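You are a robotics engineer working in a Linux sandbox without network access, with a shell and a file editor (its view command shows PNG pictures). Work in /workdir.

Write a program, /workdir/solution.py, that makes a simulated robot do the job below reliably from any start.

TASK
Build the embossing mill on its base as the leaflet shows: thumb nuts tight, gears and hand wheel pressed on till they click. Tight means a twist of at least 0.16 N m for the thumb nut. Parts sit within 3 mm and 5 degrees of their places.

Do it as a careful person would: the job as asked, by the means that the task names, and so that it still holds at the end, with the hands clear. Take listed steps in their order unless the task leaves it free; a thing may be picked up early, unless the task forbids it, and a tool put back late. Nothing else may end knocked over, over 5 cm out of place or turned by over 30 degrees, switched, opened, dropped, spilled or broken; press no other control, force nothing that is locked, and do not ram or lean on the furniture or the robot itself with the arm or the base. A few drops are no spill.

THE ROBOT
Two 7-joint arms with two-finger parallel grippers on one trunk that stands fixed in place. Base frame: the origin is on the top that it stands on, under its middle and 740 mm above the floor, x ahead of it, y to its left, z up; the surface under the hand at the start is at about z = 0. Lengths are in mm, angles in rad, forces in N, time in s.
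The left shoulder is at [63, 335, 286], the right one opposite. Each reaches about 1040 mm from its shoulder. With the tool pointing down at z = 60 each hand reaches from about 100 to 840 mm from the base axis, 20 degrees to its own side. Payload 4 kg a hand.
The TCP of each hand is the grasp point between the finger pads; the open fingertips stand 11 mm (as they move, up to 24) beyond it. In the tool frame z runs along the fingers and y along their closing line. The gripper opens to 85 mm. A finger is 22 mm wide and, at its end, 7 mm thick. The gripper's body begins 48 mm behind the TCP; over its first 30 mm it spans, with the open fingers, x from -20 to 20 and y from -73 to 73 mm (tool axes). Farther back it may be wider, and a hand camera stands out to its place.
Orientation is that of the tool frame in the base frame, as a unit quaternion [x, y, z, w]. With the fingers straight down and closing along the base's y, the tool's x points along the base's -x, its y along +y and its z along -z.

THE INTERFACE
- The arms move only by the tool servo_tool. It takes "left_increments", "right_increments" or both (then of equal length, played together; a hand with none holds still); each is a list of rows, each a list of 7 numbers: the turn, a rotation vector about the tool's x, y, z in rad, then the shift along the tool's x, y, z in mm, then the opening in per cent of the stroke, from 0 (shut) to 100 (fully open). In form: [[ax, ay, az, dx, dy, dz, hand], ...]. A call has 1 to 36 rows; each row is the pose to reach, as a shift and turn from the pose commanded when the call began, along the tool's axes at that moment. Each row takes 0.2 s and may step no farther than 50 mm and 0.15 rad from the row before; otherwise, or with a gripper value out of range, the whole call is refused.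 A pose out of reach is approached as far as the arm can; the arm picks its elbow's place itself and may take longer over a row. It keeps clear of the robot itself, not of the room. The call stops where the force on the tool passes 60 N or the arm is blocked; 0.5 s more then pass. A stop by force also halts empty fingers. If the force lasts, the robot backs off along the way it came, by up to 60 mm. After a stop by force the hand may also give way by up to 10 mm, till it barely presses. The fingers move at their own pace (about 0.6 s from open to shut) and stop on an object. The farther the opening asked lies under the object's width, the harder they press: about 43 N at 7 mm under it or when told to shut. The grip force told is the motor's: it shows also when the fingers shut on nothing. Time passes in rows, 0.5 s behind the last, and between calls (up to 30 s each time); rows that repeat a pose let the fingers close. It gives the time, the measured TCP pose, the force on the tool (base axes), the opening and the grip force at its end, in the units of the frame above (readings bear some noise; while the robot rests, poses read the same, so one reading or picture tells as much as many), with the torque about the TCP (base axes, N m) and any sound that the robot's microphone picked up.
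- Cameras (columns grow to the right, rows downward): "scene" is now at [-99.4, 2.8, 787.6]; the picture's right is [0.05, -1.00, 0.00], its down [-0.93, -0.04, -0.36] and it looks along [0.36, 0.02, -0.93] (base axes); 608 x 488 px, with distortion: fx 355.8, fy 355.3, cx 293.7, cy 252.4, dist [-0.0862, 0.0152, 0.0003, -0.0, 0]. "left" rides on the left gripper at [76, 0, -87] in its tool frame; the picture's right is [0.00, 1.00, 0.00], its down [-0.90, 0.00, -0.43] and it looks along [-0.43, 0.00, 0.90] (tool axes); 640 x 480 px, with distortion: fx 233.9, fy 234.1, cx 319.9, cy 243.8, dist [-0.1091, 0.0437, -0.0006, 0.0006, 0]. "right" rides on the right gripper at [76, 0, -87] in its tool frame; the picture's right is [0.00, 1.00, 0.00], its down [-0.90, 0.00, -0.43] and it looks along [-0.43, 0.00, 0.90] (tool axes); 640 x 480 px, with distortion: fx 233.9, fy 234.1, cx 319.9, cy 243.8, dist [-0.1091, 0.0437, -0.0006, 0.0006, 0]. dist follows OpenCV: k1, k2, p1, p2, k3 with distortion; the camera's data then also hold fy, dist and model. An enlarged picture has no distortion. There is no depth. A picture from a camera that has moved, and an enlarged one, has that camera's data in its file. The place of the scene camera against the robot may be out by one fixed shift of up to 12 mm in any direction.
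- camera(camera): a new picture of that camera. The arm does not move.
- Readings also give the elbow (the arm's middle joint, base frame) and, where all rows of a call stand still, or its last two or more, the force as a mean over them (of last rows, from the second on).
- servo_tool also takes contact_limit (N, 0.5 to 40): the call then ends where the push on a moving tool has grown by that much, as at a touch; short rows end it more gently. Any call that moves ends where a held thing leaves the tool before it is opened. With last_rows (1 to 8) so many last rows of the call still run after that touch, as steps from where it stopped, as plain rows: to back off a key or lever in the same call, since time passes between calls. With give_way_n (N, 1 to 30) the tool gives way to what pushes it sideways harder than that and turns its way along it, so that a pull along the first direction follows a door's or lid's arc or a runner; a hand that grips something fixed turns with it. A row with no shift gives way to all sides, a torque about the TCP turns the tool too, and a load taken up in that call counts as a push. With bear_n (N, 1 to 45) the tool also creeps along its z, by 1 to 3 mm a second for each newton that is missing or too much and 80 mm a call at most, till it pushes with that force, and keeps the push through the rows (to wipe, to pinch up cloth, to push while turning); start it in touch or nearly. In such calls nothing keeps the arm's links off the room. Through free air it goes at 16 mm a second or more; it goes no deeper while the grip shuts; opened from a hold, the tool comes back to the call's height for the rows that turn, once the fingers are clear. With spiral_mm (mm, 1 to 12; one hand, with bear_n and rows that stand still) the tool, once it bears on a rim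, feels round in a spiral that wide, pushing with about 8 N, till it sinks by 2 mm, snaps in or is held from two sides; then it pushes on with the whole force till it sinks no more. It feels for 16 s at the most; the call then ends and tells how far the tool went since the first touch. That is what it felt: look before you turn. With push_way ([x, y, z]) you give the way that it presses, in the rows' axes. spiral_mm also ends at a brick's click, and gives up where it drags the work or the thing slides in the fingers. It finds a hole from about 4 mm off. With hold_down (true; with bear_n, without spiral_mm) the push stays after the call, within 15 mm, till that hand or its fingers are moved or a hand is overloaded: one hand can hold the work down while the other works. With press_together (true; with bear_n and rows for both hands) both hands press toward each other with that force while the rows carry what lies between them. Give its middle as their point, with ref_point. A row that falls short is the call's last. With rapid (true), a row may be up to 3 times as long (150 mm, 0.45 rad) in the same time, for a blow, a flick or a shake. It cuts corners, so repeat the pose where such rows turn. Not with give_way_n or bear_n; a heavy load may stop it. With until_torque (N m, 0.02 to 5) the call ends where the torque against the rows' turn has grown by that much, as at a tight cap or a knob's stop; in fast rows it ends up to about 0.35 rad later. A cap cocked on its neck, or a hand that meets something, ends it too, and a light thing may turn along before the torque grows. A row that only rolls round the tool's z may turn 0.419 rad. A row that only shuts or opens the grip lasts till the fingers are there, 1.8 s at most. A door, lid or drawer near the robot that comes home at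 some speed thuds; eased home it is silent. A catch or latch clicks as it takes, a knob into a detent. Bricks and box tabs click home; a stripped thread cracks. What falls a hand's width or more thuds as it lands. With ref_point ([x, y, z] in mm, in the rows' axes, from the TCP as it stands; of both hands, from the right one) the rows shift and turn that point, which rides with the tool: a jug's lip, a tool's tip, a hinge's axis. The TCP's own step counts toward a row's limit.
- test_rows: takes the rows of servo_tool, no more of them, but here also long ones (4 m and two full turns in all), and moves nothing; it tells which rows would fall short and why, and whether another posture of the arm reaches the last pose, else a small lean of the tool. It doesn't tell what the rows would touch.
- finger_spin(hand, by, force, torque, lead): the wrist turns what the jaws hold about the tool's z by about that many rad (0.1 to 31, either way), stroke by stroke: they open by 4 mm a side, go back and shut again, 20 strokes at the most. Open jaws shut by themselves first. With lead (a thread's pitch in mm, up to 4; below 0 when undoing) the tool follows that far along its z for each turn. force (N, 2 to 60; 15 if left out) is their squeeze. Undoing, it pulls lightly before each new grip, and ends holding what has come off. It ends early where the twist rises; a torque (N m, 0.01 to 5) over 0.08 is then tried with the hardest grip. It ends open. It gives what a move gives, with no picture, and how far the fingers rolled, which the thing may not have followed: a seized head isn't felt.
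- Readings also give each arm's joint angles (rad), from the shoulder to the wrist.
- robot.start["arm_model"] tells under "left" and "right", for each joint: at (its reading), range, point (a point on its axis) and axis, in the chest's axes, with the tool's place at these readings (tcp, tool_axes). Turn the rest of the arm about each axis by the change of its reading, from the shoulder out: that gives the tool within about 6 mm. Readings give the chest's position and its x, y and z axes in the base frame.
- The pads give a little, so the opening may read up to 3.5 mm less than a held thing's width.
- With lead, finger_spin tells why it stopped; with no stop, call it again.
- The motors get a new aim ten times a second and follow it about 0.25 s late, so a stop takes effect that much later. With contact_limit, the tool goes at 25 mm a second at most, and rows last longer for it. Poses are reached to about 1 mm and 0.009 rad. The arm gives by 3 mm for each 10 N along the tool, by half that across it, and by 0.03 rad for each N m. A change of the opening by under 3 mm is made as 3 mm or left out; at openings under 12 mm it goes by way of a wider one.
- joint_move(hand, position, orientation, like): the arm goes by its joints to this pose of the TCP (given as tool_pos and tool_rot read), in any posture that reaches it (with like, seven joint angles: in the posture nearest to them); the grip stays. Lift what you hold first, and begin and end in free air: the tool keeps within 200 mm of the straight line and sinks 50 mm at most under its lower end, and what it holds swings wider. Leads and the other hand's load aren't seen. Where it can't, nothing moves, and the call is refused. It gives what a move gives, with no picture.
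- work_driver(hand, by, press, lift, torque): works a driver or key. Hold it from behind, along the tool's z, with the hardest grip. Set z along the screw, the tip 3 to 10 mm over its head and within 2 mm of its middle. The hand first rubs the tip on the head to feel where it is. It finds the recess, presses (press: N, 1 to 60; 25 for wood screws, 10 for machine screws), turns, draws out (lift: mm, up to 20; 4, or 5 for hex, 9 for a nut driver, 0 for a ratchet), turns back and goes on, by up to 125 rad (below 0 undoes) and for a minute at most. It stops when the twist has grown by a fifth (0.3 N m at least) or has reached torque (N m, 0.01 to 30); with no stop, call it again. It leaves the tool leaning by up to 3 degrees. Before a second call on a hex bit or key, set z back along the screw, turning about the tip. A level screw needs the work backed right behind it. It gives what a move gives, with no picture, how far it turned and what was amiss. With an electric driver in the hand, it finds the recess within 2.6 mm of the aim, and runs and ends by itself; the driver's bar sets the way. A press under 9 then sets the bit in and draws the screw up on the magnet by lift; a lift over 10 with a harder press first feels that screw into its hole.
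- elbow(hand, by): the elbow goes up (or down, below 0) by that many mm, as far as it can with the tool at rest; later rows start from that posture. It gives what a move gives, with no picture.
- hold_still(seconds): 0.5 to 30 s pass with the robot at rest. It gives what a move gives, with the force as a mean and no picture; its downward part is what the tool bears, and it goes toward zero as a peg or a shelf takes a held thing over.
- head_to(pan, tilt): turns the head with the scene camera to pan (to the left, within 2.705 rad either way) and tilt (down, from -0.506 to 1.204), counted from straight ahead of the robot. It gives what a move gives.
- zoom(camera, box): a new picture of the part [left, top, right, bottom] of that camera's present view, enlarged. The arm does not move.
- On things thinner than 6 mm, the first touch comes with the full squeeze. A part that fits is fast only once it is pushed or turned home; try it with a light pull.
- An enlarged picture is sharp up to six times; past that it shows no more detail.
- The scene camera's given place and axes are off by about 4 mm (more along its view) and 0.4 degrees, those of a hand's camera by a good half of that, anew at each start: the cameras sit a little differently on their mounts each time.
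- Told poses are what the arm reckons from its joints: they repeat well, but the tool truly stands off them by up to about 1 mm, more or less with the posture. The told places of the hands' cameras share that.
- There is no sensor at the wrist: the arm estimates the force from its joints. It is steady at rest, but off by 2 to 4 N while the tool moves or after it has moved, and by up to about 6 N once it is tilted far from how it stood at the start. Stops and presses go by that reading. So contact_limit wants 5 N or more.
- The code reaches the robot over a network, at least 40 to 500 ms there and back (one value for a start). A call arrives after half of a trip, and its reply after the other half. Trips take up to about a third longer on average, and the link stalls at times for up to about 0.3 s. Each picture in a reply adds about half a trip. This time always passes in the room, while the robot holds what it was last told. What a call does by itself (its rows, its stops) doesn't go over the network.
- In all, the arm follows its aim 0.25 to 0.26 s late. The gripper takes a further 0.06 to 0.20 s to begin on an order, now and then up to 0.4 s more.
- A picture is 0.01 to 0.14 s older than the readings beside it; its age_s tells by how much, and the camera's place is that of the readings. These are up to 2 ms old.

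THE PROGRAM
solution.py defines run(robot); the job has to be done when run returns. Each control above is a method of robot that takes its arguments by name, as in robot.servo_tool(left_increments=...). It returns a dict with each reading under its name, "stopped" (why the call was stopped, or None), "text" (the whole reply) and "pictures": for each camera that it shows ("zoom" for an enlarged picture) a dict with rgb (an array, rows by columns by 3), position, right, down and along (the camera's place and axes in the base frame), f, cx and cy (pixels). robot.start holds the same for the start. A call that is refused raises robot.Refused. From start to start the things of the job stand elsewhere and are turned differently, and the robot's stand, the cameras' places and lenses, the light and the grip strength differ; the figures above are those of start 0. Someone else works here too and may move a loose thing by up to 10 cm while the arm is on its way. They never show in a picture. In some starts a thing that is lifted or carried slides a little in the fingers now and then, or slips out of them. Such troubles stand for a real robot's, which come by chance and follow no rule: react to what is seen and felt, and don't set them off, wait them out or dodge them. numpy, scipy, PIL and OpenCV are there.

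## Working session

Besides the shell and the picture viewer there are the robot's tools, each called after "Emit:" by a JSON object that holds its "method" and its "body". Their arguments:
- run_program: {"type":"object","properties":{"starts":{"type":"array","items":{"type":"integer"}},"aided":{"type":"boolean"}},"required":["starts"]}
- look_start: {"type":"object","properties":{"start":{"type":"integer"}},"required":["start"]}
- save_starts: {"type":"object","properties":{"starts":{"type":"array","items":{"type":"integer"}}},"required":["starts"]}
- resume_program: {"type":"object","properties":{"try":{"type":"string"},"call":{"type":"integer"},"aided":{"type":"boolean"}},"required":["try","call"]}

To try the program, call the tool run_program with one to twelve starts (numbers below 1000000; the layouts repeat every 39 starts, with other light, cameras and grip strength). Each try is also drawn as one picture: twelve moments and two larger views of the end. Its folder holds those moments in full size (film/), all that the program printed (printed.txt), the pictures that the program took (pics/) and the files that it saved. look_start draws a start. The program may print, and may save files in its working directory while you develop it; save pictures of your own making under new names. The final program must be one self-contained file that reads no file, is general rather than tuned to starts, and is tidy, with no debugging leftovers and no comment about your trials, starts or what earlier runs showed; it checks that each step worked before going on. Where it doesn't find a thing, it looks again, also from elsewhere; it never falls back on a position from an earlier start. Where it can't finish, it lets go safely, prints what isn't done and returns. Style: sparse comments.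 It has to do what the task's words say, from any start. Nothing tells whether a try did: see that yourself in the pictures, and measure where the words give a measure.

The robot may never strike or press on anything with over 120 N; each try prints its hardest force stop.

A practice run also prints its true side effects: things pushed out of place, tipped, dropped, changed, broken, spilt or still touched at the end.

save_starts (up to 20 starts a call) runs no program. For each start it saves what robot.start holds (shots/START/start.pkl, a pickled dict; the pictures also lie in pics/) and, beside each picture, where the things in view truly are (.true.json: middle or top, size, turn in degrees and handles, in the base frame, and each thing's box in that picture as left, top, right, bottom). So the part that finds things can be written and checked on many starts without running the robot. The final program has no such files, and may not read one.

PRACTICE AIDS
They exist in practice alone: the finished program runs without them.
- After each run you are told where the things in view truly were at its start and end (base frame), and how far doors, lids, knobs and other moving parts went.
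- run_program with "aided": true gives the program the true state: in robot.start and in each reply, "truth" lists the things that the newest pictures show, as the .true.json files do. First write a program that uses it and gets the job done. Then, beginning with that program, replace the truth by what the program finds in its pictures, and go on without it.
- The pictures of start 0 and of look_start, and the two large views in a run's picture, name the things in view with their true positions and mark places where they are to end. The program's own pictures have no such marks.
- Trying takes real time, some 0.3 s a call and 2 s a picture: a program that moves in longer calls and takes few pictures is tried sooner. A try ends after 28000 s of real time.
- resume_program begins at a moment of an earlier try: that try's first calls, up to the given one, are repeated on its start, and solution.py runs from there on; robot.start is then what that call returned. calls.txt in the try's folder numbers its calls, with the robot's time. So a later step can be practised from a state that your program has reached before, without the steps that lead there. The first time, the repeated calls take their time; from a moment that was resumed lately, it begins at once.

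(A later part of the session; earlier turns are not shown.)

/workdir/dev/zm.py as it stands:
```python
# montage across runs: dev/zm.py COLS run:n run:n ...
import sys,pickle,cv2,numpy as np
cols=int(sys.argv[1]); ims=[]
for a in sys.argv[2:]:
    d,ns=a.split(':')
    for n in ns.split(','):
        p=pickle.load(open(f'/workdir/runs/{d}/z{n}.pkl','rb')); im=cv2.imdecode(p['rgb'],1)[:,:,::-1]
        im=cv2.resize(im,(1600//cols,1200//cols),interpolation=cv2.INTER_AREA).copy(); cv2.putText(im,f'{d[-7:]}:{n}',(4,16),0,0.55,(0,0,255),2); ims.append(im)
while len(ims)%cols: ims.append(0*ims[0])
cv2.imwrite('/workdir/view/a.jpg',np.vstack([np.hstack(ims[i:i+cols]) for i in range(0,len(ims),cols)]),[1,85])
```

Emit:
{"method": "run_program", "body": {"starts": [120,125,129,130,132,133,135,137,143,146,147,150]}}

```text
start 120: the program ran to its end; ended at 2068 s after 747 calls; force stops 0; side effects: none; picture: runs/037_start120/film.png
truly, at the start (base frame, mm): side cheek middle [161.0, 395.0, 20.0], turned -92.0 degrees; side cheek middle [389.0, 470.0, 20.0], turned -119.0 degrees; white bearing middle [238.0, 273.0, 20.0], turned -82.0 degrees; white bearing middle [73.0, 212.0, 20.0], turned -15.0 degrees; black bearing middle [161.0, 61.0, 9.0], turned -39.0 degrees; black bearing middle [333.0, 346.0, 9.0], turned 69.0 degrees; pressure pad middle [470.0, 174.0, 4.0], turned -121.0 degrees; pressure pad middle [520.0, 282.0, 4.0], turned 175.0 degrees; feed table middle [282.0, 207.0, 28.0], turned -9.0 degrees; feed table middle [534.0, 439.0, 28.0], turned 166.0 degrees; plain roller middle [433.0, -18.0, 22.0], turned -178.0 degrees; patterned roller middle [506.0, -13.0, 22.0], turned -179.0 degrees; top bridge middle [461.0,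 -357.0, 16.0], turned 107.0 degrees; thumb nut middle [321.0, -351.0, 9.0], turned 106.0 degrees; thumb nut middle [166.0, -107.0, 9.0], turned 44.0 degrees; thumb nut middle [221.0, -145.0, 9.0], turned 27.0 degrees
truly, at the end (base frame, mm): side cheek middle [298.0, -60.0, 34.0], turned 90.0 degrees; side cheek middle [298.0, 81.0, 34.0], turned -90.0 degrees; white bearing middle [298.0, 81.0, 74.0], turned -90.0 degrees; white bearing middle [299.0, -60.0, 74.0], turned -90.0 degrees; black bearing middle [299.0, -59.0, 103.0], turned -90.0 degrees; black bearing middle [299.0, 81.0, 103.0], turned 90.0 degrees; pressure pad middle [298.0, 81.0, 115.0], turned -90.0 degrees; pressure pad middle [299.0, -59.0, 115.0], turned 90.0 degrees; feed table middle [248.0, 10.0, 42.0], turned -90.0 degrees; feed table middle [348.0, 10.0, 42.0], turned 90.0 degrees; plain roller middle [298.0, -3.0, 54.0], turned -180.0 degrees; patterned roller middle [298.0, 6.0, 93.0], turned -179.0 degrees; top bridge middle [298.0, 11.0, 135.0], turned 90.0 degrees; thumb nut middle [328.0, -60.0, 137.0], turned 123.0 degrees; thumb nut middle [268.0, 80.0, 137.0], turned 46.0 degrees; thumb nut middle [268.0, -60.0, 137.0], turned 29.0 degrees
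DONE 1798939030.2044158 1798942630.871698

start 125: the program ran to its end; ended at 1984 s after 710 calls; force stops 0; side effects: none; picture: runs/037_start125/film.png
truly, at the start (base frame, mm): side cheek middle [173.0, 368.0, 20.0], turned 9.0 degrees; side cheek middle [303.0, 291.0, 20.0], turned -93.0 degrees; white bearing middle [231.0, 554.0, 20.0], turned -174.0 degrees; white bearing middle [496.0, 507.0, 20.0], turned 84.0 degrees; black bearing middle [329.0, 559.0, 9.0], turned -153.0 degrees; black bearing middle [150.0, 224.0, 9.0], turned 8.0 degrees; pressure pad middle [576.0, 413.0, 4.0], turned 39.0 degrees; pressure pad middle [259.0, 370.0, 4.0], turned -178.0 degrees; feed table middle [479.0, 316.0, 28.0], turned -76.0 degrees; feed table middle [440.0, 437.0, 28.0], turned 169.0 degrees; plain roller middle [426.0, 133.0, 22.0], turned -176.0 degrees; patterned roller middle [498.0, 141.0, 22.0], turned -177.0 degrees; top bridge middle [512.0, -204.0, 16.0], turned -166.0 degrees; thumb nut middle [487.0, -20.0, 9.0], turned -65.0 degrees; thumb nut middle [410.0, -300.0, 9.0], turned 84.0 degrees; thumb nut middle [242.0, -192.0, 9.0], turned 145.0 degrees
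truly, at the end (base frame, mm): side cheek middle [298.0, 181.0, 34.0], turned -90.0 degrees; side cheek middle [298.0, 40.0, 34.0], turned -90.0 degrees; white bearing middle [298.0, 41.0, 74.0], turned -90.0 degrees; white bearing middle [298.0, 181.0, 74.0], turned 90.0 degrees; black bearing middle [298.0, 41.0, 103.0], turned 90.0 degrees; black bearing middle [298.0, 181.0, 103.0], turned 90.0 degrees; pressure pad middle [297.0, 40.0, 115.0], turned 90.0 degrees; pressure pad middle [297.0, 181.0, 115.0], turned -90.0 degrees; feed table middle [348.0, 110.0, 42.0], turned -90.0 degrees; feed table middle [248.0, 110.0, 42.0], turned 90.0 degrees; plain roller middle [298.0, 97.0, 54.0], turned -2.0 degrees; patterned roller middle [298.0, 106.0, 93.0], turned -179.0 degrees; top bridge middle [297.0, 111.0, 135.0], turned -90.0 degrees; thumb nut middle [328.0, 180.0, 137.0], turned -65.0 degrees; thumb nut middle [268.0, 180.0, 137.0], turned 88.0 degrees; thumb nut middle [328.0, 40.0, 137.0], turned 146.0 degrees
DONE 1798939055.6890872 1798942424.5703714

start 129: the program ran to its end; ended at 1676 s after 562 calls; force stops 0; side effects: none; picture: runs/037_start129/film.png
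truly, at the start (base frame, mm): side cheek middle [180.0, 346.0, 20.0], turned -148.0 degrees; side cheek middle [512.0, 523.0, 20.0], turned 15.0 degrees; white bearing middle [379.0, 296.0, 20.0], turned 78.0 degrees; white bearing middle [377.0, 228.0, 20.0], turned -74.0 degrees; black bearing middle [146.0, 88.0, 9.0], turned -48.0 degrees; black bearing middle [134.0, 229.0, 9.0], turned 15.0 degrees; pressure pad middle [207.0, 202.0, 4.0], turned -179.0 degrees; feed table middle [399.0, 406.0, 28.0], turned -120.0 degrees; feed table middle [239.0, 586.0, 28.0], turned 148.0 degrees; plain roller middle [420.0, 50.0, 22.0], turned -175.0 degrees; patterned roller middle [492.0, 59.0, 22.0], turned -177.0 degrees; top bridge middle [459.0, -257.0, 16.0], turned 6.0 degrees; thumb nut middle [312.0, -226.0, 9.0], turned 144.0 degrees; thumb nut middle [328.0, -46.0, 9.0], turned -92.0 degrees; thumb nut middle [379.0, -163.0, 9.0], turned -66.0 degrees; thumb nut middle [166.0, -96.0, 9.0], turned 176.0 degrees
truly, at the end (base frame, mm): side cheek middle [298.0, 181.0, 34.0], turned -90.0 degrees; side cheek middle [298.0, 40.0, 34.0], turned 90.0 degrees; white bearing middle [298.0, 40.0, 74.0], turned 90.0 degrees; white bearing middle [298.0, 181.0, 74.0], turned -90.0 degrees; black bearing middle [298.0, 41.0, 103.0], turned -90.0 degrees; black bearing middle [298.0, 181.0, 103.0], turned -90.0 degrees; pressure pad middle [298.0, 40.0, 115.0], turned 90.0 degrees; pressure pad middle [298.0, 181.0, 115.0], turned -90.0 degrees; feed table middle [348.0, 110.0, 42.0], turned -90.0 degrees; feed table middle [248.0, 110.0, 42.0], turned 90.0 degrees; plain roller middle [298.0, 97.0, 54.0], turned 180.0 degrees; patterned roller middle [298.0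, 106.0, 93.0], turned -179.0 degrees; top bridge middle [298.0, 109.0, 135.0], turned -90.0 degrees; thumb nut middle [268.0, 40.0, 137.0], turned 147.0 degrees; thumb nut middle [328.0, 180.0, 137.0], turned -93.0 degrees; thumb nut middle [268.0, 180.0, 137.0], turned -64.0 degrees
DONE 1798939005.3850088 1798942085.6766434

start 130: the program ran to its end; ended at 1918 s after 622 calls; force stops 0; side effects: none; picture: runs/037_start130/film.png
truly, at the start (base frame, mm): side cheek middle [216.0, -84.0, 20.0], turned -142.0 degrees; side cheek middle [221.0, 227.0, 20.0], turned -9.0 degrees; white bearing middle [366.0, 529.0, 20.0], turned -92.0 degrees; white bearing middle [130.0, 113.0, 20.0], turned -38.0 degrees; black bearing middle [301.0, 211.0, 9.0], turned 141.0 degrees; black bearing middle [106.0, 421.0, 9.0], turned -127.0 degrees; pressure pad middle [550.0, 418.0, 4.0], turned 116.0 degrees; pressure pad middle [213.0, 482.0, 4.0], turned 167.0 degrees; feed table middle [426.0, 236.0, 28.0], turned -101.0 degrees; feed table middle [358.0, 437.0, 28.0], turned 21.0 degrees; plain roller middle [383.0, 53.0, 22.0], turned -175.0 degrees; patterned roller middle [455.0, 62.0, 22.0], turned -177.0 degrees; top bridge middle [406.0, -229.0, 16.0], turned -89.0 degrees; thumb nut middle [268.0, -283.0, 9.0], turned -93.0 degrees; thumb nut middle [273.0, -447.0, 9.0], turned -68.0 degrees; thumb nut middle [322.0, -320.0, 9.0], turned -5.0 degrees
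truly, at the end (base frame, mm): side cheek middle [248.0, -10.0, 34.0], turned -90.0 degrees; side cheek middle [247.0, 131.0, 34.0], turned -90.0 degrees; white bearing middle [248.0, -9.0, 74.0], turned -90.0 degrees; white bearing middle [247.0, 131.0, 74.0], turned -90.0 degrees; black bearing middle [248.0, -9.0, 103.0], turned 90.0 degrees; black bearing middle [247.0, 131.0, 103.0], turned 90.0 degrees; pressure pad middle [247.0, 130.0, 115.0], turned 90.0 degrees; pressure pad middle [248.0, -10.0, 115.0], turned 90.0 degrees; feed table middle [298.0, 60.0, 42.0], turned -90.0 degrees; feed table middle [197.0, 60.0, 42.0], turned -90.0 degrees; plain roller middle [248.0, 47.0, 54.0], turned 0.0 degrees; patterned roller middle [247.0, 56.0, 93.0], turned -179.0 degrees; top bridge middle [247.0, 60.0, 135.0], turned -90.0 degrees; thumb nut middle [278.0, 130.0, 137.0], turned -93.0 degrees; thumb nut middle [218.0, -10.0, 137.0], turned -63.0 degrees; thumb nut middle [278.0, -10.0, 137.0], turned -8.0 degrees
DONE 1798939030.864779 1798942487.365655

start 132: the program ran to its end; ended at 1761 s after 520 calls; force stops 0; side effects: none; picture: runs/037_start132/film.png
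truly, at the start (base frame, mm): side cheek middle [130.0, -38.0, 20.0], turned 15.0 degrees; side cheek middle [221.0, -2.0, 20.0], turned 14.0 degrees; white bearing middle [151.0, 111.0, 20.0], turned -76.0 degrees; white bearing middle [341.0, 78.0, 20.0], turned -103.0 degrees; black bearing middle [312.0, -17.0, 9.0], turned -167.0 degrees; black bearing middle [149.0, 206.0, 9.0], turned -49.0 degrees; pressure pad middle [512.0, 310.0, 4.0], turned 100.0 degrees; pressure pad middle [372.0, 226.0, 4.0], turned 55.0 degrees; feed table middle [443.0, -20.0, 28.0], turned -86.0 degrees; feed table middle [535.0, 147.0, 28.0], turned -20.0 degrees; plain roller middle [426.0, -207.0, 22.0], turned -174.0 degrees; patterned roller middle [498.0, -197.0, 22.0], turned -175.0 degrees; top bridge middle [513.0, -561.0, 16.0], turned 152.0 degrees; thumb nut middle [316.0, -516.0, 9.0], turned -58.0 degrees; thumb nut middle [137.0, -230.0, 9.0], turned 108.0 degrees; thumb nut middle [186.0, -271.0, 9.0], turned 76.0 degrees
truly, at the end (base frame, mm): side cheek middle [299.0, -260.0, 34.0], turned -90.0 degrees; side cheek middle [298.0, -119.0, 34.0], turned -90.0 degrees; white bearing middle [299.0, -259.0, 74.0], turned -90.0 degrees; white bearing middle [298.0, -119.0, 74.0], turned -90.0 degrees; black bearing middle [298.0, -119.0, 103.0], turned 90.0 degrees; black bearing middle [299.0, -259.0, 103.0], turned -90.0 degrees; pressure pad middle [298.0, -260.0, 115.0], turned 90.0 degrees; pressure pad middle [299.0, -120.0, 115.0], turned 90.0 degrees; feed table middle [348.0, -190.0, 42.0], turned -90.0 degrees; feed table middle [248.0, -189.0, 42.0], turned -90.0 degrees; plain roller middle [298.0, -203.0, 54.0], turned -4.0 degrees; patterned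 roller middle [298.0, -194.0, 93.0], turned -180.0 degrees; top bridge middle [299.0, -189.0, 135.0], turned 90.0 degrees; thumb nut middle [328.0, -120.0, 137.0], turned -54.0 degrees; thumb nut middle [268.0, -260.0, 137.0], turned 109.0 degrees; thumb nut middle [328.0, -260.0, 137.0], turned 77.0 degrees
DONE 1798939005.9704764 1798942051.28573

start 133: the program ran to its end; ended at 1990 s after 662 calls; force stops 0; side effects: none; picture: runs/037_start133/film.png
truly, at the start (base frame, mm): side cheek middle [413.0, 41.0, 20.0], turned 86.0 degrees; side cheek middle [147.0, -77.0, 20.0], turned -109.0 degrees; white bearing middle [109.0, 114.0, 20.0], turned -116.0 degrees; white bearing middle [159.0, 362.0, 20.0], turned -173.0 degrees; black bearing middle [406.0, 102.0, 9.0], turned -96.0 degrees; black bearing middle [391.0, 227.0, 9.0], turned 60.0 degrees; pressure pad middle [265.0, 85.0, 4.0], turned -112.0 degrees; pressure pad middle [330.0, 320.0, 4.0], turned 115.0 degrees; feed table middle [506.0, 68.0, 28.0], turned -90.0 degrees; feed table middle [524.0, 241.0, 28.0], turned 88.0 degrees; plain roller middle [431.0, -105.0, 22.0], turned 179.0 degrees; patterned roller middle [504.0, -104.0, 22.0], turned 177.0 degrees; top bridge middle [392.0, -402.0, 16.0], turned 80.0 degrees; thumb nut middle [248.0, -447.0, 9.0], turned 157.0 degrees; thumb nut middle [268.0, -201.0, 9.0], turned 96.0 degrees; thumb nut middle [555.0, -412.0, 9.0], turned -113.0 degrees
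truly, at the end (base frame, mm): side cheek middle [298.0, -160.0, 34.0], turned 90.0 degrees; side cheek middle [298.0, -19.0, 34.0], turned -90.0 degrees; white bearing middle [298.0, -19.0, 74.0], turned -90.0 degrees; white bearing middle [298.0, -160.0, 74.0], turned -90.0 degrees; black bearing middle [298.0, -159.0, 103.0], turned -90.0 degrees; black bearing middle [298.0, -19.0, 103.0], turned 90.0 degrees; pressure pad middle [298.0, -19.0, 115.0], turned -90.0 degrees; pressure pad middle [298.0, -160.0, 115.0], turned 90.0 degrees; feed table middle [248.0, -90.0, 42.0], turned -90.0 degrees; feed table middle [348.0, -90.0, 42.0], turned 90.0 degrees; plain roller middle [298.0, -103.0, 54.0], turned -179.0 degrees; patterned roller middle [298.0, -94.0, 93.0], turned -180.0 degrees; top bridge middle [298.0, -89.0, 135.0], turned 90.0 degrees; thumb nut middle [328.0, -160.0, 137.0], turned 156.0 degrees; thumb nut middle [268.0, -160.0, 137.0], turned 99.0 degrees; thumb nut middle [328.0, -20.0, 137.0], turned -102.0 degrees
DONE 1798939003.7790692 1798942528.8454223

start 135: the program ran to its end; ended at 1702 s after 537 calls; force stops 0; side effects: none; picture: runs/037_start135/film.png
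truly, at the start (base frame, mm): side cheek middle [199.0, -180.0, 20.0], turned 168.0 degrees; side cheek middle [110.0, -9.0, 20.0], turned -76.0 degrees; white bearing middle [362.0, -61.0, 20.0], turned 98.0 degrees; white bearing middle [598.0, 129.0, 20.0], turned -135.0 degrees; black bearing middle [288.0, 12.0, 9.0], turned -70.0 degrees; black bearing middle [391.0, 53.0, 9.0], turned -89.0 degrees; pressure pad middle [389.0, 161.0, 4.0], turned -147.0 degrees; pressure pad middle [118.0, 111.0, 4.0], turned 96.0 degrees; feed table middle [490.0, -17.0, 28.0], turned -98.0 degrees; feed table middle [429.0, 259.0, 28.0], turned 165.0 degrees; plain roller middle [420.0, -221.0, 22.0], turned -168.0 degrees; patterned roller middle [491.0, -204.0, 22.0], turned -170.0 degrees; top bridge middle [571.0, -553.0, 16.0], turned 153.0 degrees; thumb nut middle [330.0, -350.0, 9.0], turned -75.0 degrees; thumb nut middle [215.0, -409.0, 9.0], turned 132.0 degrees; thumb nut middle [255.0, -521.0, 9.0], turned -150.0 degrees
truly, at the end (base frame, mm): side cheek middle [298.0, -119.0, 34.0], turned 90.0 degrees; side cheek middle [298.0, -260.0, 34.0], turned -90.0 degrees; white bearing middle [297.0, -119.0, 74.0], turned 90.0 degrees; white bearing middle [298.0, -260.0, 74.0], turned -90.0 degrees; black bearing middle [297.0, -119.0, 103.0], turned -90.0 degrees; black bearing middle [298.0, -259.0, 103.0], turned -90.0 degrees; pressure pad middle [297.0, -120.0, 115.0], turned -89.0 degrees; pressure pad middle [298.0, -260.0, 115.0], turned 90.0 degrees; feed table middle [348.0, -190.0, 42.0], turned -90.0 degrees; feed table middle [248.0, -190.0, 42.0], turned 90.0 degrees; plain roller middle [298.0, -203.0, 54.0], turned -180.0 degrees; patterned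 roller middle [298.0, -194.0, 93.0], turned -179.0 degrees; top bridge middle [299.0, -189.0, 135.0], turned 90.0 degrees; thumb nut middle [328.0, -120.0, 137.0], turned -75.0 degrees; thumb nut middle [268.0, -260.0, 137.0], turned 134.0 degrees; thumb nut middle [268.0, -120.0, 137.0], turned -149.0 degrees
DONE 1798939050.393685 1798941986.7988145

start 137: the program ran to its end; ended at 1752 s after 603 calls; force stops 0; side effects: mill wheel is still touched; picture: runs/037_start137/film.png
truly, at the start (base frame, mm): side cheek middle [156.0, 107.0, 20.0], turned 23.0 degrees; side cheek middle [100.0, 455.0, 20.0], turned 10.0 degrees; white bearing middle [367.0, 561.0, 20.0], turned 23.0 degrees; white bearing middle [326.0, 435.0, 20.0], turned 33.0 degrees; black bearing middle [216.0, 247.0, 9.0], turned -64.0 degrees; black bearing middle [329.0, 331.0, 9.0], turned 155.0 degrees; pressure pad middle [151.0, 569.0, 4.0], turned -109.0 degrees; pressure pad middle [134.0, 217.0, 4.0], turned 2.0 degrees; feed table middle [440.0, 269.0, 28.0], turned -90.0 degrees; feed table middle [600.0, 450.0, 28.0], turned -145.0 degrees; plain roller middle [415.0, 83.0, 22.0], turned 179.0 degrees; patterned roller middle [487.0, 85.0, 22.0], turned 178.0 degrees; top bridge middle [456.0, -233.0, 16.0], turned -6.0 degrees; thumb nut middle [192.0, -259.0, 9.0], turned -97.0 degrees; thumb nut middle [239.0, -146.0, 9.0], turned -101.0 degrees; thumb nut middle [398.0, -70.0, 9.0], turned 22.0 degrees
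truly, at the end (base frame, mm): side cheek middle [299.0, 40.0, 34.0], turned 90.0 degrees; side cheek middle [298.0, 181.0, 34.0], turned -90.0 degrees; white bearing middle [298.0, 181.0, 74.0], turned 90.0 degrees; white bearing middle [299.0, 40.0, 74.0], turned 90.0 degrees; black bearing middle [297.0, 181.0, 103.0], turned -90.0 degrees; black bearing middle [299.0, 40.0, 103.0], turned 90.0 degrees; pressure pad middle [298.0, 181.0, 115.0], turned -90.0 degrees; pressure pad middle [298.0, 40.0, 115.0], turned 90.0 degrees; feed table middle [348.0, 110.0, 42.0], turned -90.0 degrees; feed table middle [248.0, 110.0, 42.0], turned -90.0 degrees; plain roller middle [298.0, 97.0, 54.0], turned -180.0 degrees; patterned roller middle [298.0, 106.0, 93.0], turned 0.0 degrees; top bridge middle [298.0, 110.0, 135.0], turned 90.0 degrees; thumb nut middle [268.0, 40.0, 137.0], turned -81.0 degrees; thumb nut middle [268.0, 180.0, 137.0], turned -99.0 degrees; thumb nut middle [328.0, 180.0, 137.0], turned 24.0 degrees
EXC e "solution.py", line 2242, in fit
    raise Hopeless(f'the {kind.name} could not be fitted')
<run_path>.Hopeless: the hand wheel could not be fitted
 1798939031.0291865 1798942097.319774

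start 143: the program ran to its end; ended at 1910 s after 618 calls; force stops 0; side effects: none; picture: runs/037_start143/film.png
truly, at the start (base frame, mm): side cheek middle [294.0, 178.0, 20.0], turned 80.0 degrees; side cheek middle [324.0, 441.0, 20.0], turned 15.0 degrees; white bearing middle [257.0, 536.0, 20.0], turned 175.0 degrees; white bearing middle [297.0, 338.0, 20.0], turned -62.0 degrees; black bearing middle [377.0, 412.0, 9.0], turned 178.0 degrees; black bearing middle [173.0, 419.0, 9.0], turned -30.0 degrees; pressure pad middle [156.0, 232.0, 4.0], turned 8.0 degrees; pressure pad middle [589.0, 314.0, 4.0], turned -71.0 degrees; feed table middle [448.0, 263.0, 28.0], turned -87.0 degrees; feed table middle [523.0, 495.0, 28.0], turned -140.0 degrees; plain roller middle [373.0, 49.0, 22.0], turned -178.0 degrees; patterned roller middle [446.0, 55.0, 22.0], turned -179.0 degrees; top bridge middle [291.0, -251.0, 16.0], turned -180.0 degrees; thumb nut middle [483.0, -198.0, 9.0], turned -1.0 degrees; thumb nut middle [350.0, -146.0, 9.0], turned -161.0 degrees; thumb nut middle [320.0, -74.0, 9.0], turned -115.0 degrees
truly, at the end (base frame, mm): side cheek middle [248.0, 131.0, 34.0], turned 90.0 degrees; side cheek middle [248.0, -10.0, 34.0], turned 90.0 degrees; white bearing middle [248.0, 131.0, 74.0], turned 90.0 degrees; white bearing middle [248.0, -10.0, 74.0], turned -90.0 degrees; black bearing middle [248.0, 131.0, 103.0], turned -90.0 degrees; black bearing middle [248.0, -9.0, 103.0], turned -90.0 degrees; pressure pad middle [249.0, 130.0, 115.0], turned 90.0 degrees; pressure pad middle [249.0, -9.0, 115.0], turned -90.0 degrees; feed table middle [198.0, 60.0, 42.0], turned 90.0 degrees; feed table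 middle [298.0, 61.0, 42.0], turned -90.0 degrees; plain roller middle [248.0, 47.0, 54.0], turned -1.0 degrees; patterned roller middle [248.0, 56.0, 93.0], turned -180.0 degrees; top bridge middle [247.0, 61.0, 135.0], turned 90.0 degrees; thumb nut middle [218.0, -10.0, 137.0], turned 1.0 degrees; thumb nut middle [218.0, 130.0, 137.0], turned -159.0 degrees; thumb nut middle [278.0, 130.0, 137.0], turned -114.0 degrees
DONE 1798939005.789662 1798942658.4577248

start 146: the program ran to its end; ended at 1779 s after 626 calls; force stops 0; side effects: none; picture: runs/037_start146/film.png
truly, at the start (base frame, mm): side cheek middle [183.0, 42.0, 20.0], turned 153.0 degrees; side cheek middle [539.0, 404.0, 20.0], turned 93.0 degrees; white bearing middle [189.0, 292.0, 20.0], turned 2.0 degrees; white bearing middle [141.0, 416.0, 20.0], turned 177.0 degrees; black bearing middle [400.0, 270.0, 9.0], turned -98.0 degrees; black bearing middle [351.0, 411.0, 9.0], turned 90.0 degrees; pressure pad middle [466.0, 521.0, 4.0], turned -41.0 degrees; pressure pad middle [248.0, 577.0, 4.0], turned -66.0 degrees; feed table middle [495.0, 316.0, 28.0], turned -85.0 degrees; feed table middle [667.0, 387.0, 28.0], turned -6.0 degrees; plain roller middle [437.0, 95.0, 22.0], turned -175.0 degrees; patterned roller middle [509.0, 104.0, 22.0], turned -177.0 degrees; top bridge middle [420.0, -162.0, 16.0], turned -153.0 degrees; thumb nut middle [302.0, -50.0, 9.0], turned 143.0 degrees; thumb nut middle [430.0, -53.0, 9.0], turned 61.0 degrees; thumb nut middle [279.0, -343.0, 9.0], turned 65.0 degrees
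truly, at the end (base frame, mm): side cheek middle [298.0, 40.0, 34.0], turned 90.0 degrees; side cheek middle [298.0, 181.0, 34.0], turned 90.0 degrees; white bearing middle [298.0, 181.0, 74.0], turned -90.0 degrees; white bearing middle [298.0, 40.0, 74.0], turned 90.0 degrees; black bearing middle [298.0, 181.0, 103.0], turned -90.0 degrees; black bearing middle [298.0, 41.0, 103.0], turned 90.0 degrees; pressure pad middle [298.0, 179.0, 115.0], turned -90.0 degrees; pressure pad middle [298.0, 40.0, 115.0], turned -90.0 degrees; feed table middle [348.0, 110.0, 42.0], turned -90.0 degrees; feed table middle [248.0, 111.0, 42.0], turned 90.0 degrees; plain roller middle [298.0, 97.0, 54.0], turned -179.0 degrees; patterned roller middle [298.0, 106.0, 93.0], turned -179.0 degrees; top bridge middle [298.0, 109.0, 135.0], turned -90.0 degrees; thumb nut middle [328.0, 40.0, 137.0], turned 147.0 degrees; thumb nut middle [328.0, 180.0, 137.0], turned 62.0 degrees; thumb nut middle [268.0, 40.0, 137.0], turned 66.0 degrees
DONE 1798939027.0468147 1798942332.870484

start 147: the program ran to its end; ended at 1888 s after 611 calls; force stops 0; side effects: none; picture: runs/037_start147/film.png
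truly, at the start (base frame, mm): side cheek middle [291.0, -80.0, 20.0], turned -84.0 degrees; side cheek middle [288.0, 233.0, 20.0], turned 154.0 degrees; white bearing middle [357.0, 127.0, 20.0], turned -89.0 degrees; white bearing middle [100.0, 185.0, 20.0], turned -154.0 degrees; black bearing middle [173.0, -180.0, 9.0], turned -13.0 degrees; black bearing middle [351.0, 7.0, 9.0], turned 98.0 degrees; pressure pad middle [246.0, 56.0, 4.0], turned 1.0 degrees; pressure pad middle [452.0, 184.0, 4.0], turned 145.0 degrees; feed table middle [464.0, 62.0, 28.0], turned -78.0 degrees; feed table middle [652.0, 142.0, 28.0], turned 77.0 degrees; plain roller middle [430.0, -201.0, 22.0], turned -179.0 degrees; patterned roller middle [502.0, -197.0, 22.0], turned 179.0 degrees; top bridge middle [436.0, -464.0, 16.0], turned 1.0 degrees; thumb nut middle [193.0, -459.0, 9.0], turned 30.0 degrees; thumb nut middle [302.0, -504.0, 9.0], turned -82.0 degrees; thumb nut middle [253.0, -314.0, 9.0], turned 1.0 degrees
truly, at the end (base frame, mm): side cheek middle [298.0, -120.0, 34.0], turned -90.0 degrees; side cheek middle [297.0, -261.0, 34.0], turned 90.0 degrees; white bearing middle [298.0, -120.0, 74.0], turned -90.0 degrees; white bearing middle [298.0, -261.0, 74.0], turned -90.0 degrees; black bearing middle [205.0, -228.0, 9.0], turned 4.0 degrees; black bearing middle [298.0, -120.0, 103.0], turned 90.0 degrees; pressure pad middle [246.0, 56.0, 4.0], turned 1.0 degrees; pressure pad middle [452.0, 184.0, 4.0], turned 145.0 degrees; feed table middle [248.0, -190.0, 42.0], turned -90.0 degrees; feed table middle [348.0, -190.0, 42.0], turned 90.0 degrees; plain roller middle [298.0, -204.0, 54.0], turned 180.0 degrees; patterned roller middle [298.0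, -195.0, 93.0], turned 180.0 degrees; top bridge middle [436.0, -464.0, 16.0], turned 1.0 degrees; thumb nut middle [302.0, -504.0, 9.0], turned -82.0 degrees; thumb nut middle [253.0, -314.0, 9.0], turned 1.0 degrees; blue gear middle [486.0, -345.0, 6.0], turned 173.0 degrees
EXC solution.py", line 2242, in fit
    raise Hopeless(f'the {kind.name} could not be fitted')
<run_path>.Hopeless: the black bearing could not be fitted
 1798939055.043933 1798942335.719424

start 150: the program ran to its end; ended at 2279 s after 770 calls; force stops 0; side effects: none; picture: runs/037_start150/film.png
truly, at the start (base frame, mm): side cheek middle [95.0, 45.0, 20.0], turned 49.0 degrees; side cheek middle [62.0, 440.0, 20.0], turned -68.0 degrees; white bearing middle [277.0, 479.0, 20.0], turned 71.0 degrees; white bearing middle [249.0, 311.0, 20.0], turned -19.0 degrees; black bearing middle [18.0, 240.0, 9.0], turned -116.0 degrees; black bearing middle [263.0, 400.0, 9.0], turned 82.0 degrees; pressure pad middle [268.0, 548.0, 4.0], turned -87.0 degrees; pressure pad middle [594.0, 466.0, 4.0], turned 92.0 degrees; feed table middle [409.0, 392.0, 28.0], turned 83.0 degrees; feed table middle [509.0, 576.0, 28.0], turned 59.0 degrees; plain roller middle [376.0, 186.0, 22.0], turned 176.0 degrees; patterned roller middle [449.0, 184.0, 22.0], turned 174.0 degrees; top bridge middle [384.0, -141.0, 16.0], turned 80.0 degrees; thumb nut middle [203.0, 7.0, 9.0], turned -12.0 degrees; thumb nut middle [122.0, -170.0, 9.0], turned -38.0 degrees; thumb nut middle [373.0, 5.0, 9.0], turned 103.0 degrees
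truly, at the end (base frame, mm): side cheek middle [248.0, 90.0, 34.0], turned -90.0 degrees; white bearing middle [248.0, 90.0, 74.0], turned 90.0 degrees; white bearing middle [248.0, 231.0, 74.0], turned -90.0 degrees; black bearing middle [248.0, 90.0, 103.0], turned 90.0 degrees; black bearing middle [248.0, 231.0, 103.0], turned 90.0 degrees; pressure pad middle [248.0, 90.0, 115.0], turned -90.0 degrees; pressure pad middle [248.0, 230.0, 115.0], turned 90.0 degrees; feed table middle [298.0, 160.0, 42.0], turned 90.0 degrees; feed table middle [198.0, 160.0, 42.0], turned -90.0 degrees; plain roller middle [248.0, 147.0, 54.0], turned -177.0 degrees; patterned roller middle [248.0, 156.0, 93.0], turned -179.0 degrees; top bridge middle [248.0, 160.0, 135.0], turned 90.0 degrees; thumb nut middle [278.0, 230.0, 137.0], turned -11.0 degrees; thumb nut middle [278.0, 90.0, 137.0], turned -37.0 degrees; thumb nut middle [218.0, 90.0, 137.0], turned 104.0 degrees; thumb nut middle [218.0, 230.0, 137.0], turned 77.0 degrees
DONE 1798939046.7198613 1798942957.6406043
```

```bash
cd /workdir; dev/s 037 420
```

```text
## 037_start120
  4 side c@96: [96 SEARCH] thud153 [153 left fingers] [175 SHOVE [246.3  311.03   9.24]] RELOC sp
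  6 white @256: [256 SEARCH]
  7 white @302: [317 something is in way of fingers at white ]
  9 black @384: sp
  10 black@401: sp
  11 press@421: sp
  12 press@437: sp
  16 thumb@520: sp
  18 yello@566: sp
  20 hand @623: [623 SEARCH] sp
## 037_start125
  4 side c@105: SL119(0.68 -10,10,2d) [119 has slid too far in fingers] thud145 [145 left fingers] sp
  6 white @207: SL216(0.87 -0,6,-0d) sp
  7 white @223: sp
  9 black @256: [263 left fingers] sp
  10 black@294: RELOC
  11 press@332: [341 fingers did not close on pressure pad] sp
  13 top b@398: sp
  15 thumb@439: sp
  16 thumb@464: OFF481[0.81, -1.04, -0.56, 6.97, 0.69, -0.05] [481 SQUARE [  3.17   3.87  30.78 162.12  67.]
  17 thumb@495: OFF513[0.8, 0.78, 0.02, 6.47, -0.31, 0.89] [513 SQUARE [   2.66    0.29   30.67  -22.35 ]
  18 yello@525: thud535 [535 yellow gear left fingers] [548 SEARCH] [577 REPLAN 48]
  19 blue @607: [622 REPLAN 48] [629 right arm fell short: None] SL630(0.22 0,0,0d)
  20 hand @680: [683 REPLAN 48]
## 037_start129
  2 feed t@69: [69 SEARCH]
  4 side c@153: RELOC
  6 white @206: sp
  9 black @255: sp
  10 black@281: sp
  11 press@312: sp
  12 press@334: sp
## 037_start130
  3 side c@83: sp
  4 side c@102: sp
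  5 plain @130: OFF148[0.45, 2.24, -1.16, 0.89, -0.51, 0.02]
  6 white @155: sp OFF175[0.88, 1.99, 0.29, -0.6, -0.08, -0.07]
  7 white @175: sp
  9 black @215: sp
  10 black@231: [231 SEARCH] [251 SHOVE [270.98 111.11  53.4 ]] [262 no hand can take black bearing] [262 SEARCH] SL314(0.71 4,1,8d) SL318(0.72 5,4,10d) sp sp sp sp SL336(0.84 -6,-6,-10d) sp sp sp
  12 press@364: thud373 [373 left fingers] sp
  13 top b@402: sp
  16 thumb@461: OFF477[0.86, 1.1, 0.24, 6.48, 0.48, 0.56] [477 SQUARE [ -4.24  -0.51  29.85   0.01 169.]
  17 thumb@489: OFF506[0.88, -0.14, 0.87, 5.88, -0.97, 0.61] [506 SQUARE [  -0.21    2.74   32.45  132.93 ]
## 037_start132
  3 side c@75: sp
  4 side c@94: RELOC sp
  6 white @150: sp
  9 black @206: sp
  10 black@226: sp
  12 press@262: sp
  15 thumb@326: OFF341[0.86, -0.61, 0.92, 7.07, -0.47, -0.19] [341 SQUARE [   4.49   -5.24   30.51 -134.38 ]
  16 thumb@356: sp OFF380[0.84, -0.39, -0.61, 7.24, 0.42, -0.67] [380 SQUARE [ -4.89  -7.16  28.36 155.61  89.]
  17 thumb@395: sp OFF416[0.85, -0.45, 1.06, 6.24, -0.92, 0.29] [416 SQUARE [  -1.34    6.38   31.55  132.74 ]
## 037_start133
  0 way@60: RELOC
  2 feed t@96: [104 left fingers] RELOC SL123(0.47 1,3,-0d) SL131(0.51 3,-4,1d) SL152(0.75 -5,2,-4d)
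  3 side c@158: sp
  4 side c@178: sp
  6 white @213: OFF237[0.38, 0.32, -0.24, -0.47, 0.2, 0.21]
  7 white @243: SL265(0.82 -3,5,2d) sp
  9 black @304: sp
  10 black@320: sp
  11 press@337: sp
  12 press@353: [362 left fingers]
  13 top b@391: sp
  14 thumb@413: SL423(0.87 -0,4,-0d) sp OFF435[0.89, -1.09, -2.07, -1.32, 0.12, -0.74]
  16 thumb@455: sp OFF474[0.87, -0.69, -1.44, 7.43, -0.4, -0.62] [474 SQUARE [   5.48   -0.03   31.37 -176.04 ]
  17 thumb@488: OFF509[0.86, -0.07, 0.52, 7.31, -0.37, 0.18] [509 SQUARE [ -3.78 -11.42  27.49 -99.2  129.]
  18 yello@522: [522 SEARCH]
  19 blue @606: sp
## 037_start135
  0 way@44: RELOC
  8 patter@198: SL207(0.58 2,-4,1d) sp
  9 black @217: sp
  11 press@253: sp
  12 press@275: sp
  14 thumb@316: sp
  16 thumb@360: OFF381[0.88, -0.33, 0.61, 6.61, -0.17, -0.47] [381 SQUARE [   2.71   -1.86   30.61 -161.89 ]
  17 thumb@396: sp OFF413[0.84, -0.81, 0.8, 7.2, -0.16, -0.52] [413 SQUARE [   4.63   -0.98   30.99 -172.73 ]
  20 hand @477: [477 SEARCH]
## 037_start137
  3 side c@79: [98 left fingers] sp OFF130[0.85, -1.17, -0.13, -2.68, 0.09, -0.71]
  4 side c@130: [130 SEARCH] sp
  6 white @216: SL225(0.88 -1,5,-0d) sp
  7 white @232: sp
  8 patter@249: OFF264[0.56, 0.17, 1.32, 1.34, 0.85, -0.0]
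  9 black @264: sp
  10 black@279: sp
  15 thumb@380: OFF397[0.84, -1.16, 0.12, 6.23, -0.41, -0.57] [397 SQUARE [   4.32   -0.02   30.44 -179.19 ]
  20 hand @522: [545 REPLAN 48] OFF560[0.25, -0.04, 0.36, -0.49, 0.53, 0.37] [560 hand wheel left fingers] SL586(0.79 1,-1,29d) [588 LEAN ar: 44 N] [588 right arm fell short: stopped in row 5 (] [590 right arm has no free way] [591 right arm has no free way] [592 right arm has no free way] [593 right arm has no free way] [594 right arm has no free way] [595 right arm has no free way] [596 right arm has no free way] [59
## 037_start143
  3 side c@92: [101 REPLAN 48] sp
  9 black @210: sp
  10 black@228: [228 SEARCH] [250 SHOVE [221.3   99.29  54.91]] [250 no hand can take black bearing] [250 SEARCH] sp sp
  11 press@333: sp
  12 press@368: [382 SHOVE [588.82 312.69   3.9 ]] sp
  13 top b@415: sp
  16 thumb@475: sp
  19 blue @541: [581 REPLAN 48]
## 037_start146
  2 feed t@73: RELOC
  3 side c@121: [130 left fingers] sp
  4 side c@162: sp
  5 plain @187: [196 plain roller left fingers]
  6 white @223: sp
  7 white @253: [253 SEARCH]
  9 black @329: sp
  10 black@347: sp
  12 press@381: [381 SEARCH]
  13 top b@445: sp
  17 thumb@522: OFF537[0.84, 0.87, 0.86, 6.4, -0.62, 0.4] [537 SQUARE [   1.3     2.08   29.74   65.88 ]
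## 037_start147
  0 way@44: RELOC [75 left fingers]
  3 side c@121: sp
  4 side c@139: sp
  5 plain @162: OFF177[0.84, -0.6, 2.33, -1.02, 0.27, -0.0]
  10 black@243: [253 SHOVE [ 199.36 -185.5     8.85]] [274 SHOVE [ 206.26 -228.01   11.63]] [284 no hand can take black bearing] [293 SHOVE [ 204.76 -228.12    8.98]] [302 no hand can take black bearing] [312 SHOVE [ 204.44 -228.32    8.28]] [322 no hand can take black bearing] [332 SHOVE [ 204.09 -227.99    9.11]] [341 no hand can take black bearing] [357 SHOVE [ 204.77 -227.99    9.16]] [366 no hand can take black be
## 037_start150
  0 way@52: RELOC
  3 side c@106: sp
  4 side c@141: [141 SEARCH]
  6 white @209: [223 fingers did not close on white bearing] sp
  7 white @252: sp
  8 patter@279: SL287(0.53 3,-6,1d)
  9 black @296: sp sp
  10 black@315: [332 left fingers] RELOC thud368 [368 left fingers] RELOC SL402(0.9 4,1,-0d) [430 right arm has no free way] [459 right arm has no free way] [480 right arm has no free way] RELOC sp
  11 press@541: sp
  13 top b@584: sp
  15 thumb@622: sp
  16 thumb@644: sp
```

```bash
cd /workdir && dev/l 037_start137 522 594 230
```

```text
522 sv right 2 {'cl': 20} [297.0, -38.6, 50.2] gap 16.1 F [-0.9, 2.4, 2.3]  
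522 push ('felt', -3.1) (26.9s)
522 RESULT True
522 CKPT p19 call 522
522 ===== 20 hand wheel
522 choose ('hand wheel', 'right', 4.3, 'grasp', ([ 4.73, 0. , 23.98, -177.26, -0. , 31.29]), 'tilt', 20, 'open', 72, 'rel', 0.0, ([ 0., -95., 54.])) (1.7s)
523 sv right 1 {} [296.3, -38.8, 91.1] gap 16.1 F [1.6, 2.0, 1.3]  
524 sv right 1 {'cl': 40} [296.4, -38.9, 90.8] gap 72.7 F [1.7, 2.2, 1.5]  
525 sv right 2 {} [297.3, -38.7, 162.9] gap 72.7 F [0.7, 0.4, 1.5]  
526 sv right 2 {} [326.4, -48.7, 172.9] gap 72.7 F [-0.7, 0.7, 2.9]  
527 sv right 2 {} [384.8, -78.3, 124.2] gap 72.7 F [0.0, -0.3, 2.2]  
528 sv right 3 {} [470.2, -151.3, 73.1] gap 72.7 F [0.5, 1.2, 1.5]  
529 sv right 4 {} [548.1, -287.1, 49.9] gap 72.7 F [0.8, 1.1, 0.0]  
530 sv right 2 {} [557.3, -356.0, 61.6] gap 72.7 F [0.8, 1.2, 0.4]  
531 sv right 2 {} [537.2, -405.4, 84.8] gap 72.7 F [2.4, 2.5, 1.8]  
532 sv right 2 {} [491.0, -412.3, 114.3] gap 72.7 F [2.4, 1.5, -1.0]  
533 sv right 2 {} [444.0, -369.8, 149.2] gap 72.7 F [1.4, 0.2, 0.0]  
534 sv right 3 {} [442.8, -369.5, 109.3] gap 72.7 F [1.5, 1.9, 1.1]  
535 update 1 [('hand wheel', 438.4, -373.0, 20.6, -28, 'r0t0', 1.65)]
535 choose ('hand wheel', 'right', 2.93, 'grasp', ([ 1.22, 4.55, 23.98, 131.91, 101.22, -23.21]), 'tilt', 20, 'open', 72, 'rel', 0.0, ([ 0., -95., 54.])) (1.1s)
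536 sv right 2 {} [441.9, -369.5, 45.1] gap 72.7 F [0.3, 1.1, 1.7]  
537 sv right 1 {'cl': 9} [441.5, -369.6, 24.7] gap 72.7 F [0.7, 2.9, 1.8]  
538 sv right 1 {'cl': 40} [441.4, -369.6, 24.9] gap 54.7 F [0.4, 2.8, 2.3]  
539 sight_load 0.78 moved [-0.21 -0.59 -0.13] [ -3.32 -0.26 -10.26] at [-3.32 -0.74 5.23]
540 sv right 2 {} [441.3, -370.2, 115.5] gap 54.7 F [0.2, 2.4, -0.9]  
541 sv right 2 {} [441.4, -368.9, 204.7] gap 54.0 F [1.5, 2.2, -1.4]  
542 sv right 3 {} [479.1, -315.1, 271.9] gap 54.0 F [-0.1, 0.6, -2.2]  
543 sv right 4 {} [515.2, -173.5, 346.9] gap 54.0 F [-0.2, 1.7, -0.3]  
544 sv right 4 {} [533.8, -65.2, 392.2] gap 54.0 F [-0.9, 2.4, 0.4]  
545 sv right 5 {} [596.7, -44.2, 209.1] gap 54.0 F [-0.8, 1.7, 1.8]  
545 PRINT REPLAN 48
546 sv right 3 {} [594.1, -56.2, 334.1] gap 54.0 F [1.4, -0.8, 0.5]  
547 sv right 3 {} [540.8, -64.7, 444.7] gap 54.0 F [1.6, 2.4, -0.4]  
548 sv right 3 {} [433.5, -37.2, 463.3] gap 54.0 F [0.6, -1.3, 1.2]  
549 sv right 3 {} [366.6, -22.3, 381.1] gap 53.3 F [2.4, 1.6, 1.3]  
550 sv right 3 {} [326.9, -30.7, 331.7] gap 53.3 F [0.7, 0.8, 2.7]  
551 sv right 2 {} [307.0, -38.6, 319.6] gap 53.3 F [1.5, 1.4, 1.3]  
552 sv right 2 {} [299.9, -46.0, 275.7] gap 53.3 F [-0.8, 0.5, 2.5]  
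553 sv right 2 {} [301.1, -44.5, 188.8] gap 53.3 F [0.3, 0.7, 2.9]  
554 sv right 2 {} [301.9, -45.6, 103.2] gap 53.3 F [-0.4, 0.1, 3.2]  
555 sv right 3 {} [300.7, -45.8, 57.5] gap 53.3 F [0.6, 0.9, 2.4]  
556 sight_load 0.79 moved [-0.64 0.19 0.21] [-1.85 0.7 -5.74] at [-3.96 -0.55 5.44]
557 sight_seat (([-0.91, -0.5 , -1.22, 0.01, -0.02, 0.03]), 'part', ([ 0.88, -0.59, 37.82, 0.71, -0.02, -9.29])) (1.0s)
558 sv right 4 {} [298.9, -30.5, 59.2] gap 53.3 F [0.0, 0.4, 0.1]  
559 sv right 7 {'cl': 8} [298.9, -20.6, 58.6] gap 46.3 F [-0.6, -0.6, 2.2]  STOP stopped in row 5 (right hand): the held thing left the tool 
560 offset ('hand wheel', 0.25, ([-0.04, 0.36, -0.49, 0.53, 0.37, -0.02])) (1.8s)
560 PRINT the hand wheel left the fingers; trying again
561 sv right 1 {'cl': 40} [298.9, -20.6, 58.6] gap 72.0 F [-0.6, 0.2, 1.7]  
562 sv right 2 {'cl': 20} [298.6, -21.1, 128.4] gap 72.0 F [-0.7, 0.4, 2.3]  
563 sv right 1 {'cl': 40} [298.8, -21.0, 128.2] gap 85.2 F [-0.6, 0.4, 2.3]  
564 sv right 2 {} [320.0, -23.9, 120.3] gap 85.2 F [1.1, 0.7, 4.7]  
565 sv right 6 {} [457.8, -71.2, 52.6] gap 85.2 F [0.8, 1.5, 1.5]  
566 sv right 7 {} [440.0, -65.0, 156.2] gap 85.2 F [0.2, 2.2, 2.2]  
567 sv right 6 {} [296.5, -15.4, 238.2] gap 85.2 F [0.8, 1.6, -0.7]  
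568 update 1 [('hand wheel', 289.4, -15.5, 27.8, 73, 'r1t90', 1.37)]
570 sv right 3 {} [342.2, -15.8, 238.8] gap 85.2 F [-0.9, 2.0, 0.5]  
572 sv right 4 {} [273.8, 24.1, 238.7] gap 85.2 F [0.5, -0.3, 0.3]  
574 sv right 4 {} [273.9, -55.1, 237.4] gap 85.2 F [1.5, 1.9, 0.6]  
575 trace hand wheel 4 [(289.1, -15.7, 29.6, 'r1t90', 1.44)] (6s)
575 choose ('hand wheel', 'right', 3.44, 'grasp', ([ 6.74, 6.74, 14.38, 42.69, -103.06, 30.17]), 'tilt', 21, 'open', 72, 'rel', 0.0, ([ 0., -95., 54.])) (2.2s)
576 sv right 1 {'cl': 40} [273.8, -54.9, 237.3] gap 72.0 F [1.5, 2.1, 0.5]  
577 sv right 6 {} [261.5, -18.3, 184.5] gap 72.0 F [-1.3, 0.6, 2.6]  
578 sv right 8 {} [290.6, -10.9, 124.8] gap 72.0 F [1.4, 1.4, 3.4]  
579 update 1 [('hand wheel', 288.5, -16.6, 29.0, -5, 'r1t91', 1.5)]
579 choose ('hand wheel', 'right', 2.12, 'grasp', ([ 6.73, 6.73, 14.24, 42.43, -102.42, 30.36]), 'tilt', 21, 'open', 72, 'rel', 0.0, ([ 0., -95., 54.])) (1.6s)
580 sv right 1 {} [289.9, -10.9, 88.8] gap 72.0 F [1.9, 0.5, 3.5]  
581 sv right 2 {'cl': 9} [290.8, -11.2, 39.6] gap 72.0 F [1.1, 2.4, 3.1]  
582 sv right 1 {'cl': 40} [290.8, -11.2, 39.8] gap 55.7 F [1.2, 2.3, 3.7]  
583 sight_load 0.82 moved [0.54 1.22 1.86] [-0.14 -0.06 0.12] at [9.1 1.33 9.11]
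584 sv right 7 {} [299.3, -35.9, 92.5] gap 53.3 F [0.9, 2.0, 1.1]  
585 sv right 3 {} [298.7, -35.2, 65.3] gap 53.3 F [0.6, 2.0, 0.6]  
586 sight_load 0.79 moved [ 0.95 -0.19 -0.71] [-6.53 29.24 4.25] at [10.05 1.14 8.4 ]
587 sight_seat (([-0.21, 0.68, -1.21, -0.01, 0.06, 0.02]), 'part', ([ -0.11, -10.4 , 40.37, -29.36, 1.8 , 7.09])) (3.1s)
588 PRINT LEAN ar: 44 N
588 sv right 6 {} [299.4, -25.8, 66.7] gap 53.3 F [1.2, 0.6, 1.9]  STOP stopped in row 5 (right hand): the arm was blocked (upper arm on something outside) 
588 PRINT the right arm fell short: stopped in row 5 (right hand): the arm was blocked (upper arm on something outside); trying again
589 sight_load 0.91 moved [0.34 0.34 0.48] [-0.41 0.49 0.67] at [10.39 1.48 8.87]
590 elbow right 0 {'by': 80} [299.3, -26.1, 66.7] gap 53.3 F [1.6, 3.0, 0.6]  
590 PRINT the right arm has no free way; trying again
591 sight_load 0.92 moved [-0.02 -0.11 0.13] [-0. 0.05 0.14] at [10.37 1.37 9. ]
591 PRINT the right arm has no free way; trying again
592 sight_load 0.92 moved [-0. 0. -0.] [-0.03 0.07 0.14] at [10.36 1.37 9. ]
592 PRINT the right arm has no free way; trying again
593 sight_load 0.92 moved [-0.01 0.02 -0.01] [-0.05 0.08 0.13] at [10.35 1.39 8.99]
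593 PRINT the right arm has no free way; trying again
594 sight_load 0.92 moved [-0.01 -0.01 -0. ] [-0.03 0.05 0.1 ] at [10.34 1.38 8.99]
594 PRINT the right arm has no free way; trying again
```

```bash
cd /workdir && python3 dev/zm.py 3 037_start137:535,539,556,560,583,586; grep -h "blocked" runs/0[23]*/log.txt | grep -o "blocked.*" | cut -c1-90 | sort | uniq -c | sort -rn | head
```

```text
     21 blocked (upper arm on something outside); the commanded pose is now the measured one 
     21 blocked (upper arm on something outside); the commanded pose is now the measured one
     20 blocked (upper arm on something outside); the commanded pose is now the measured one; tryi
      2 blocked; the commanded pose is now the measured one 
      2 blocked; the commanded pose is now the measured one
      1 blocked (hand on something outside); the commanded pose is now the measured one 
      1 blocked (hand on something outside); the commanded pose is now the measured one
```

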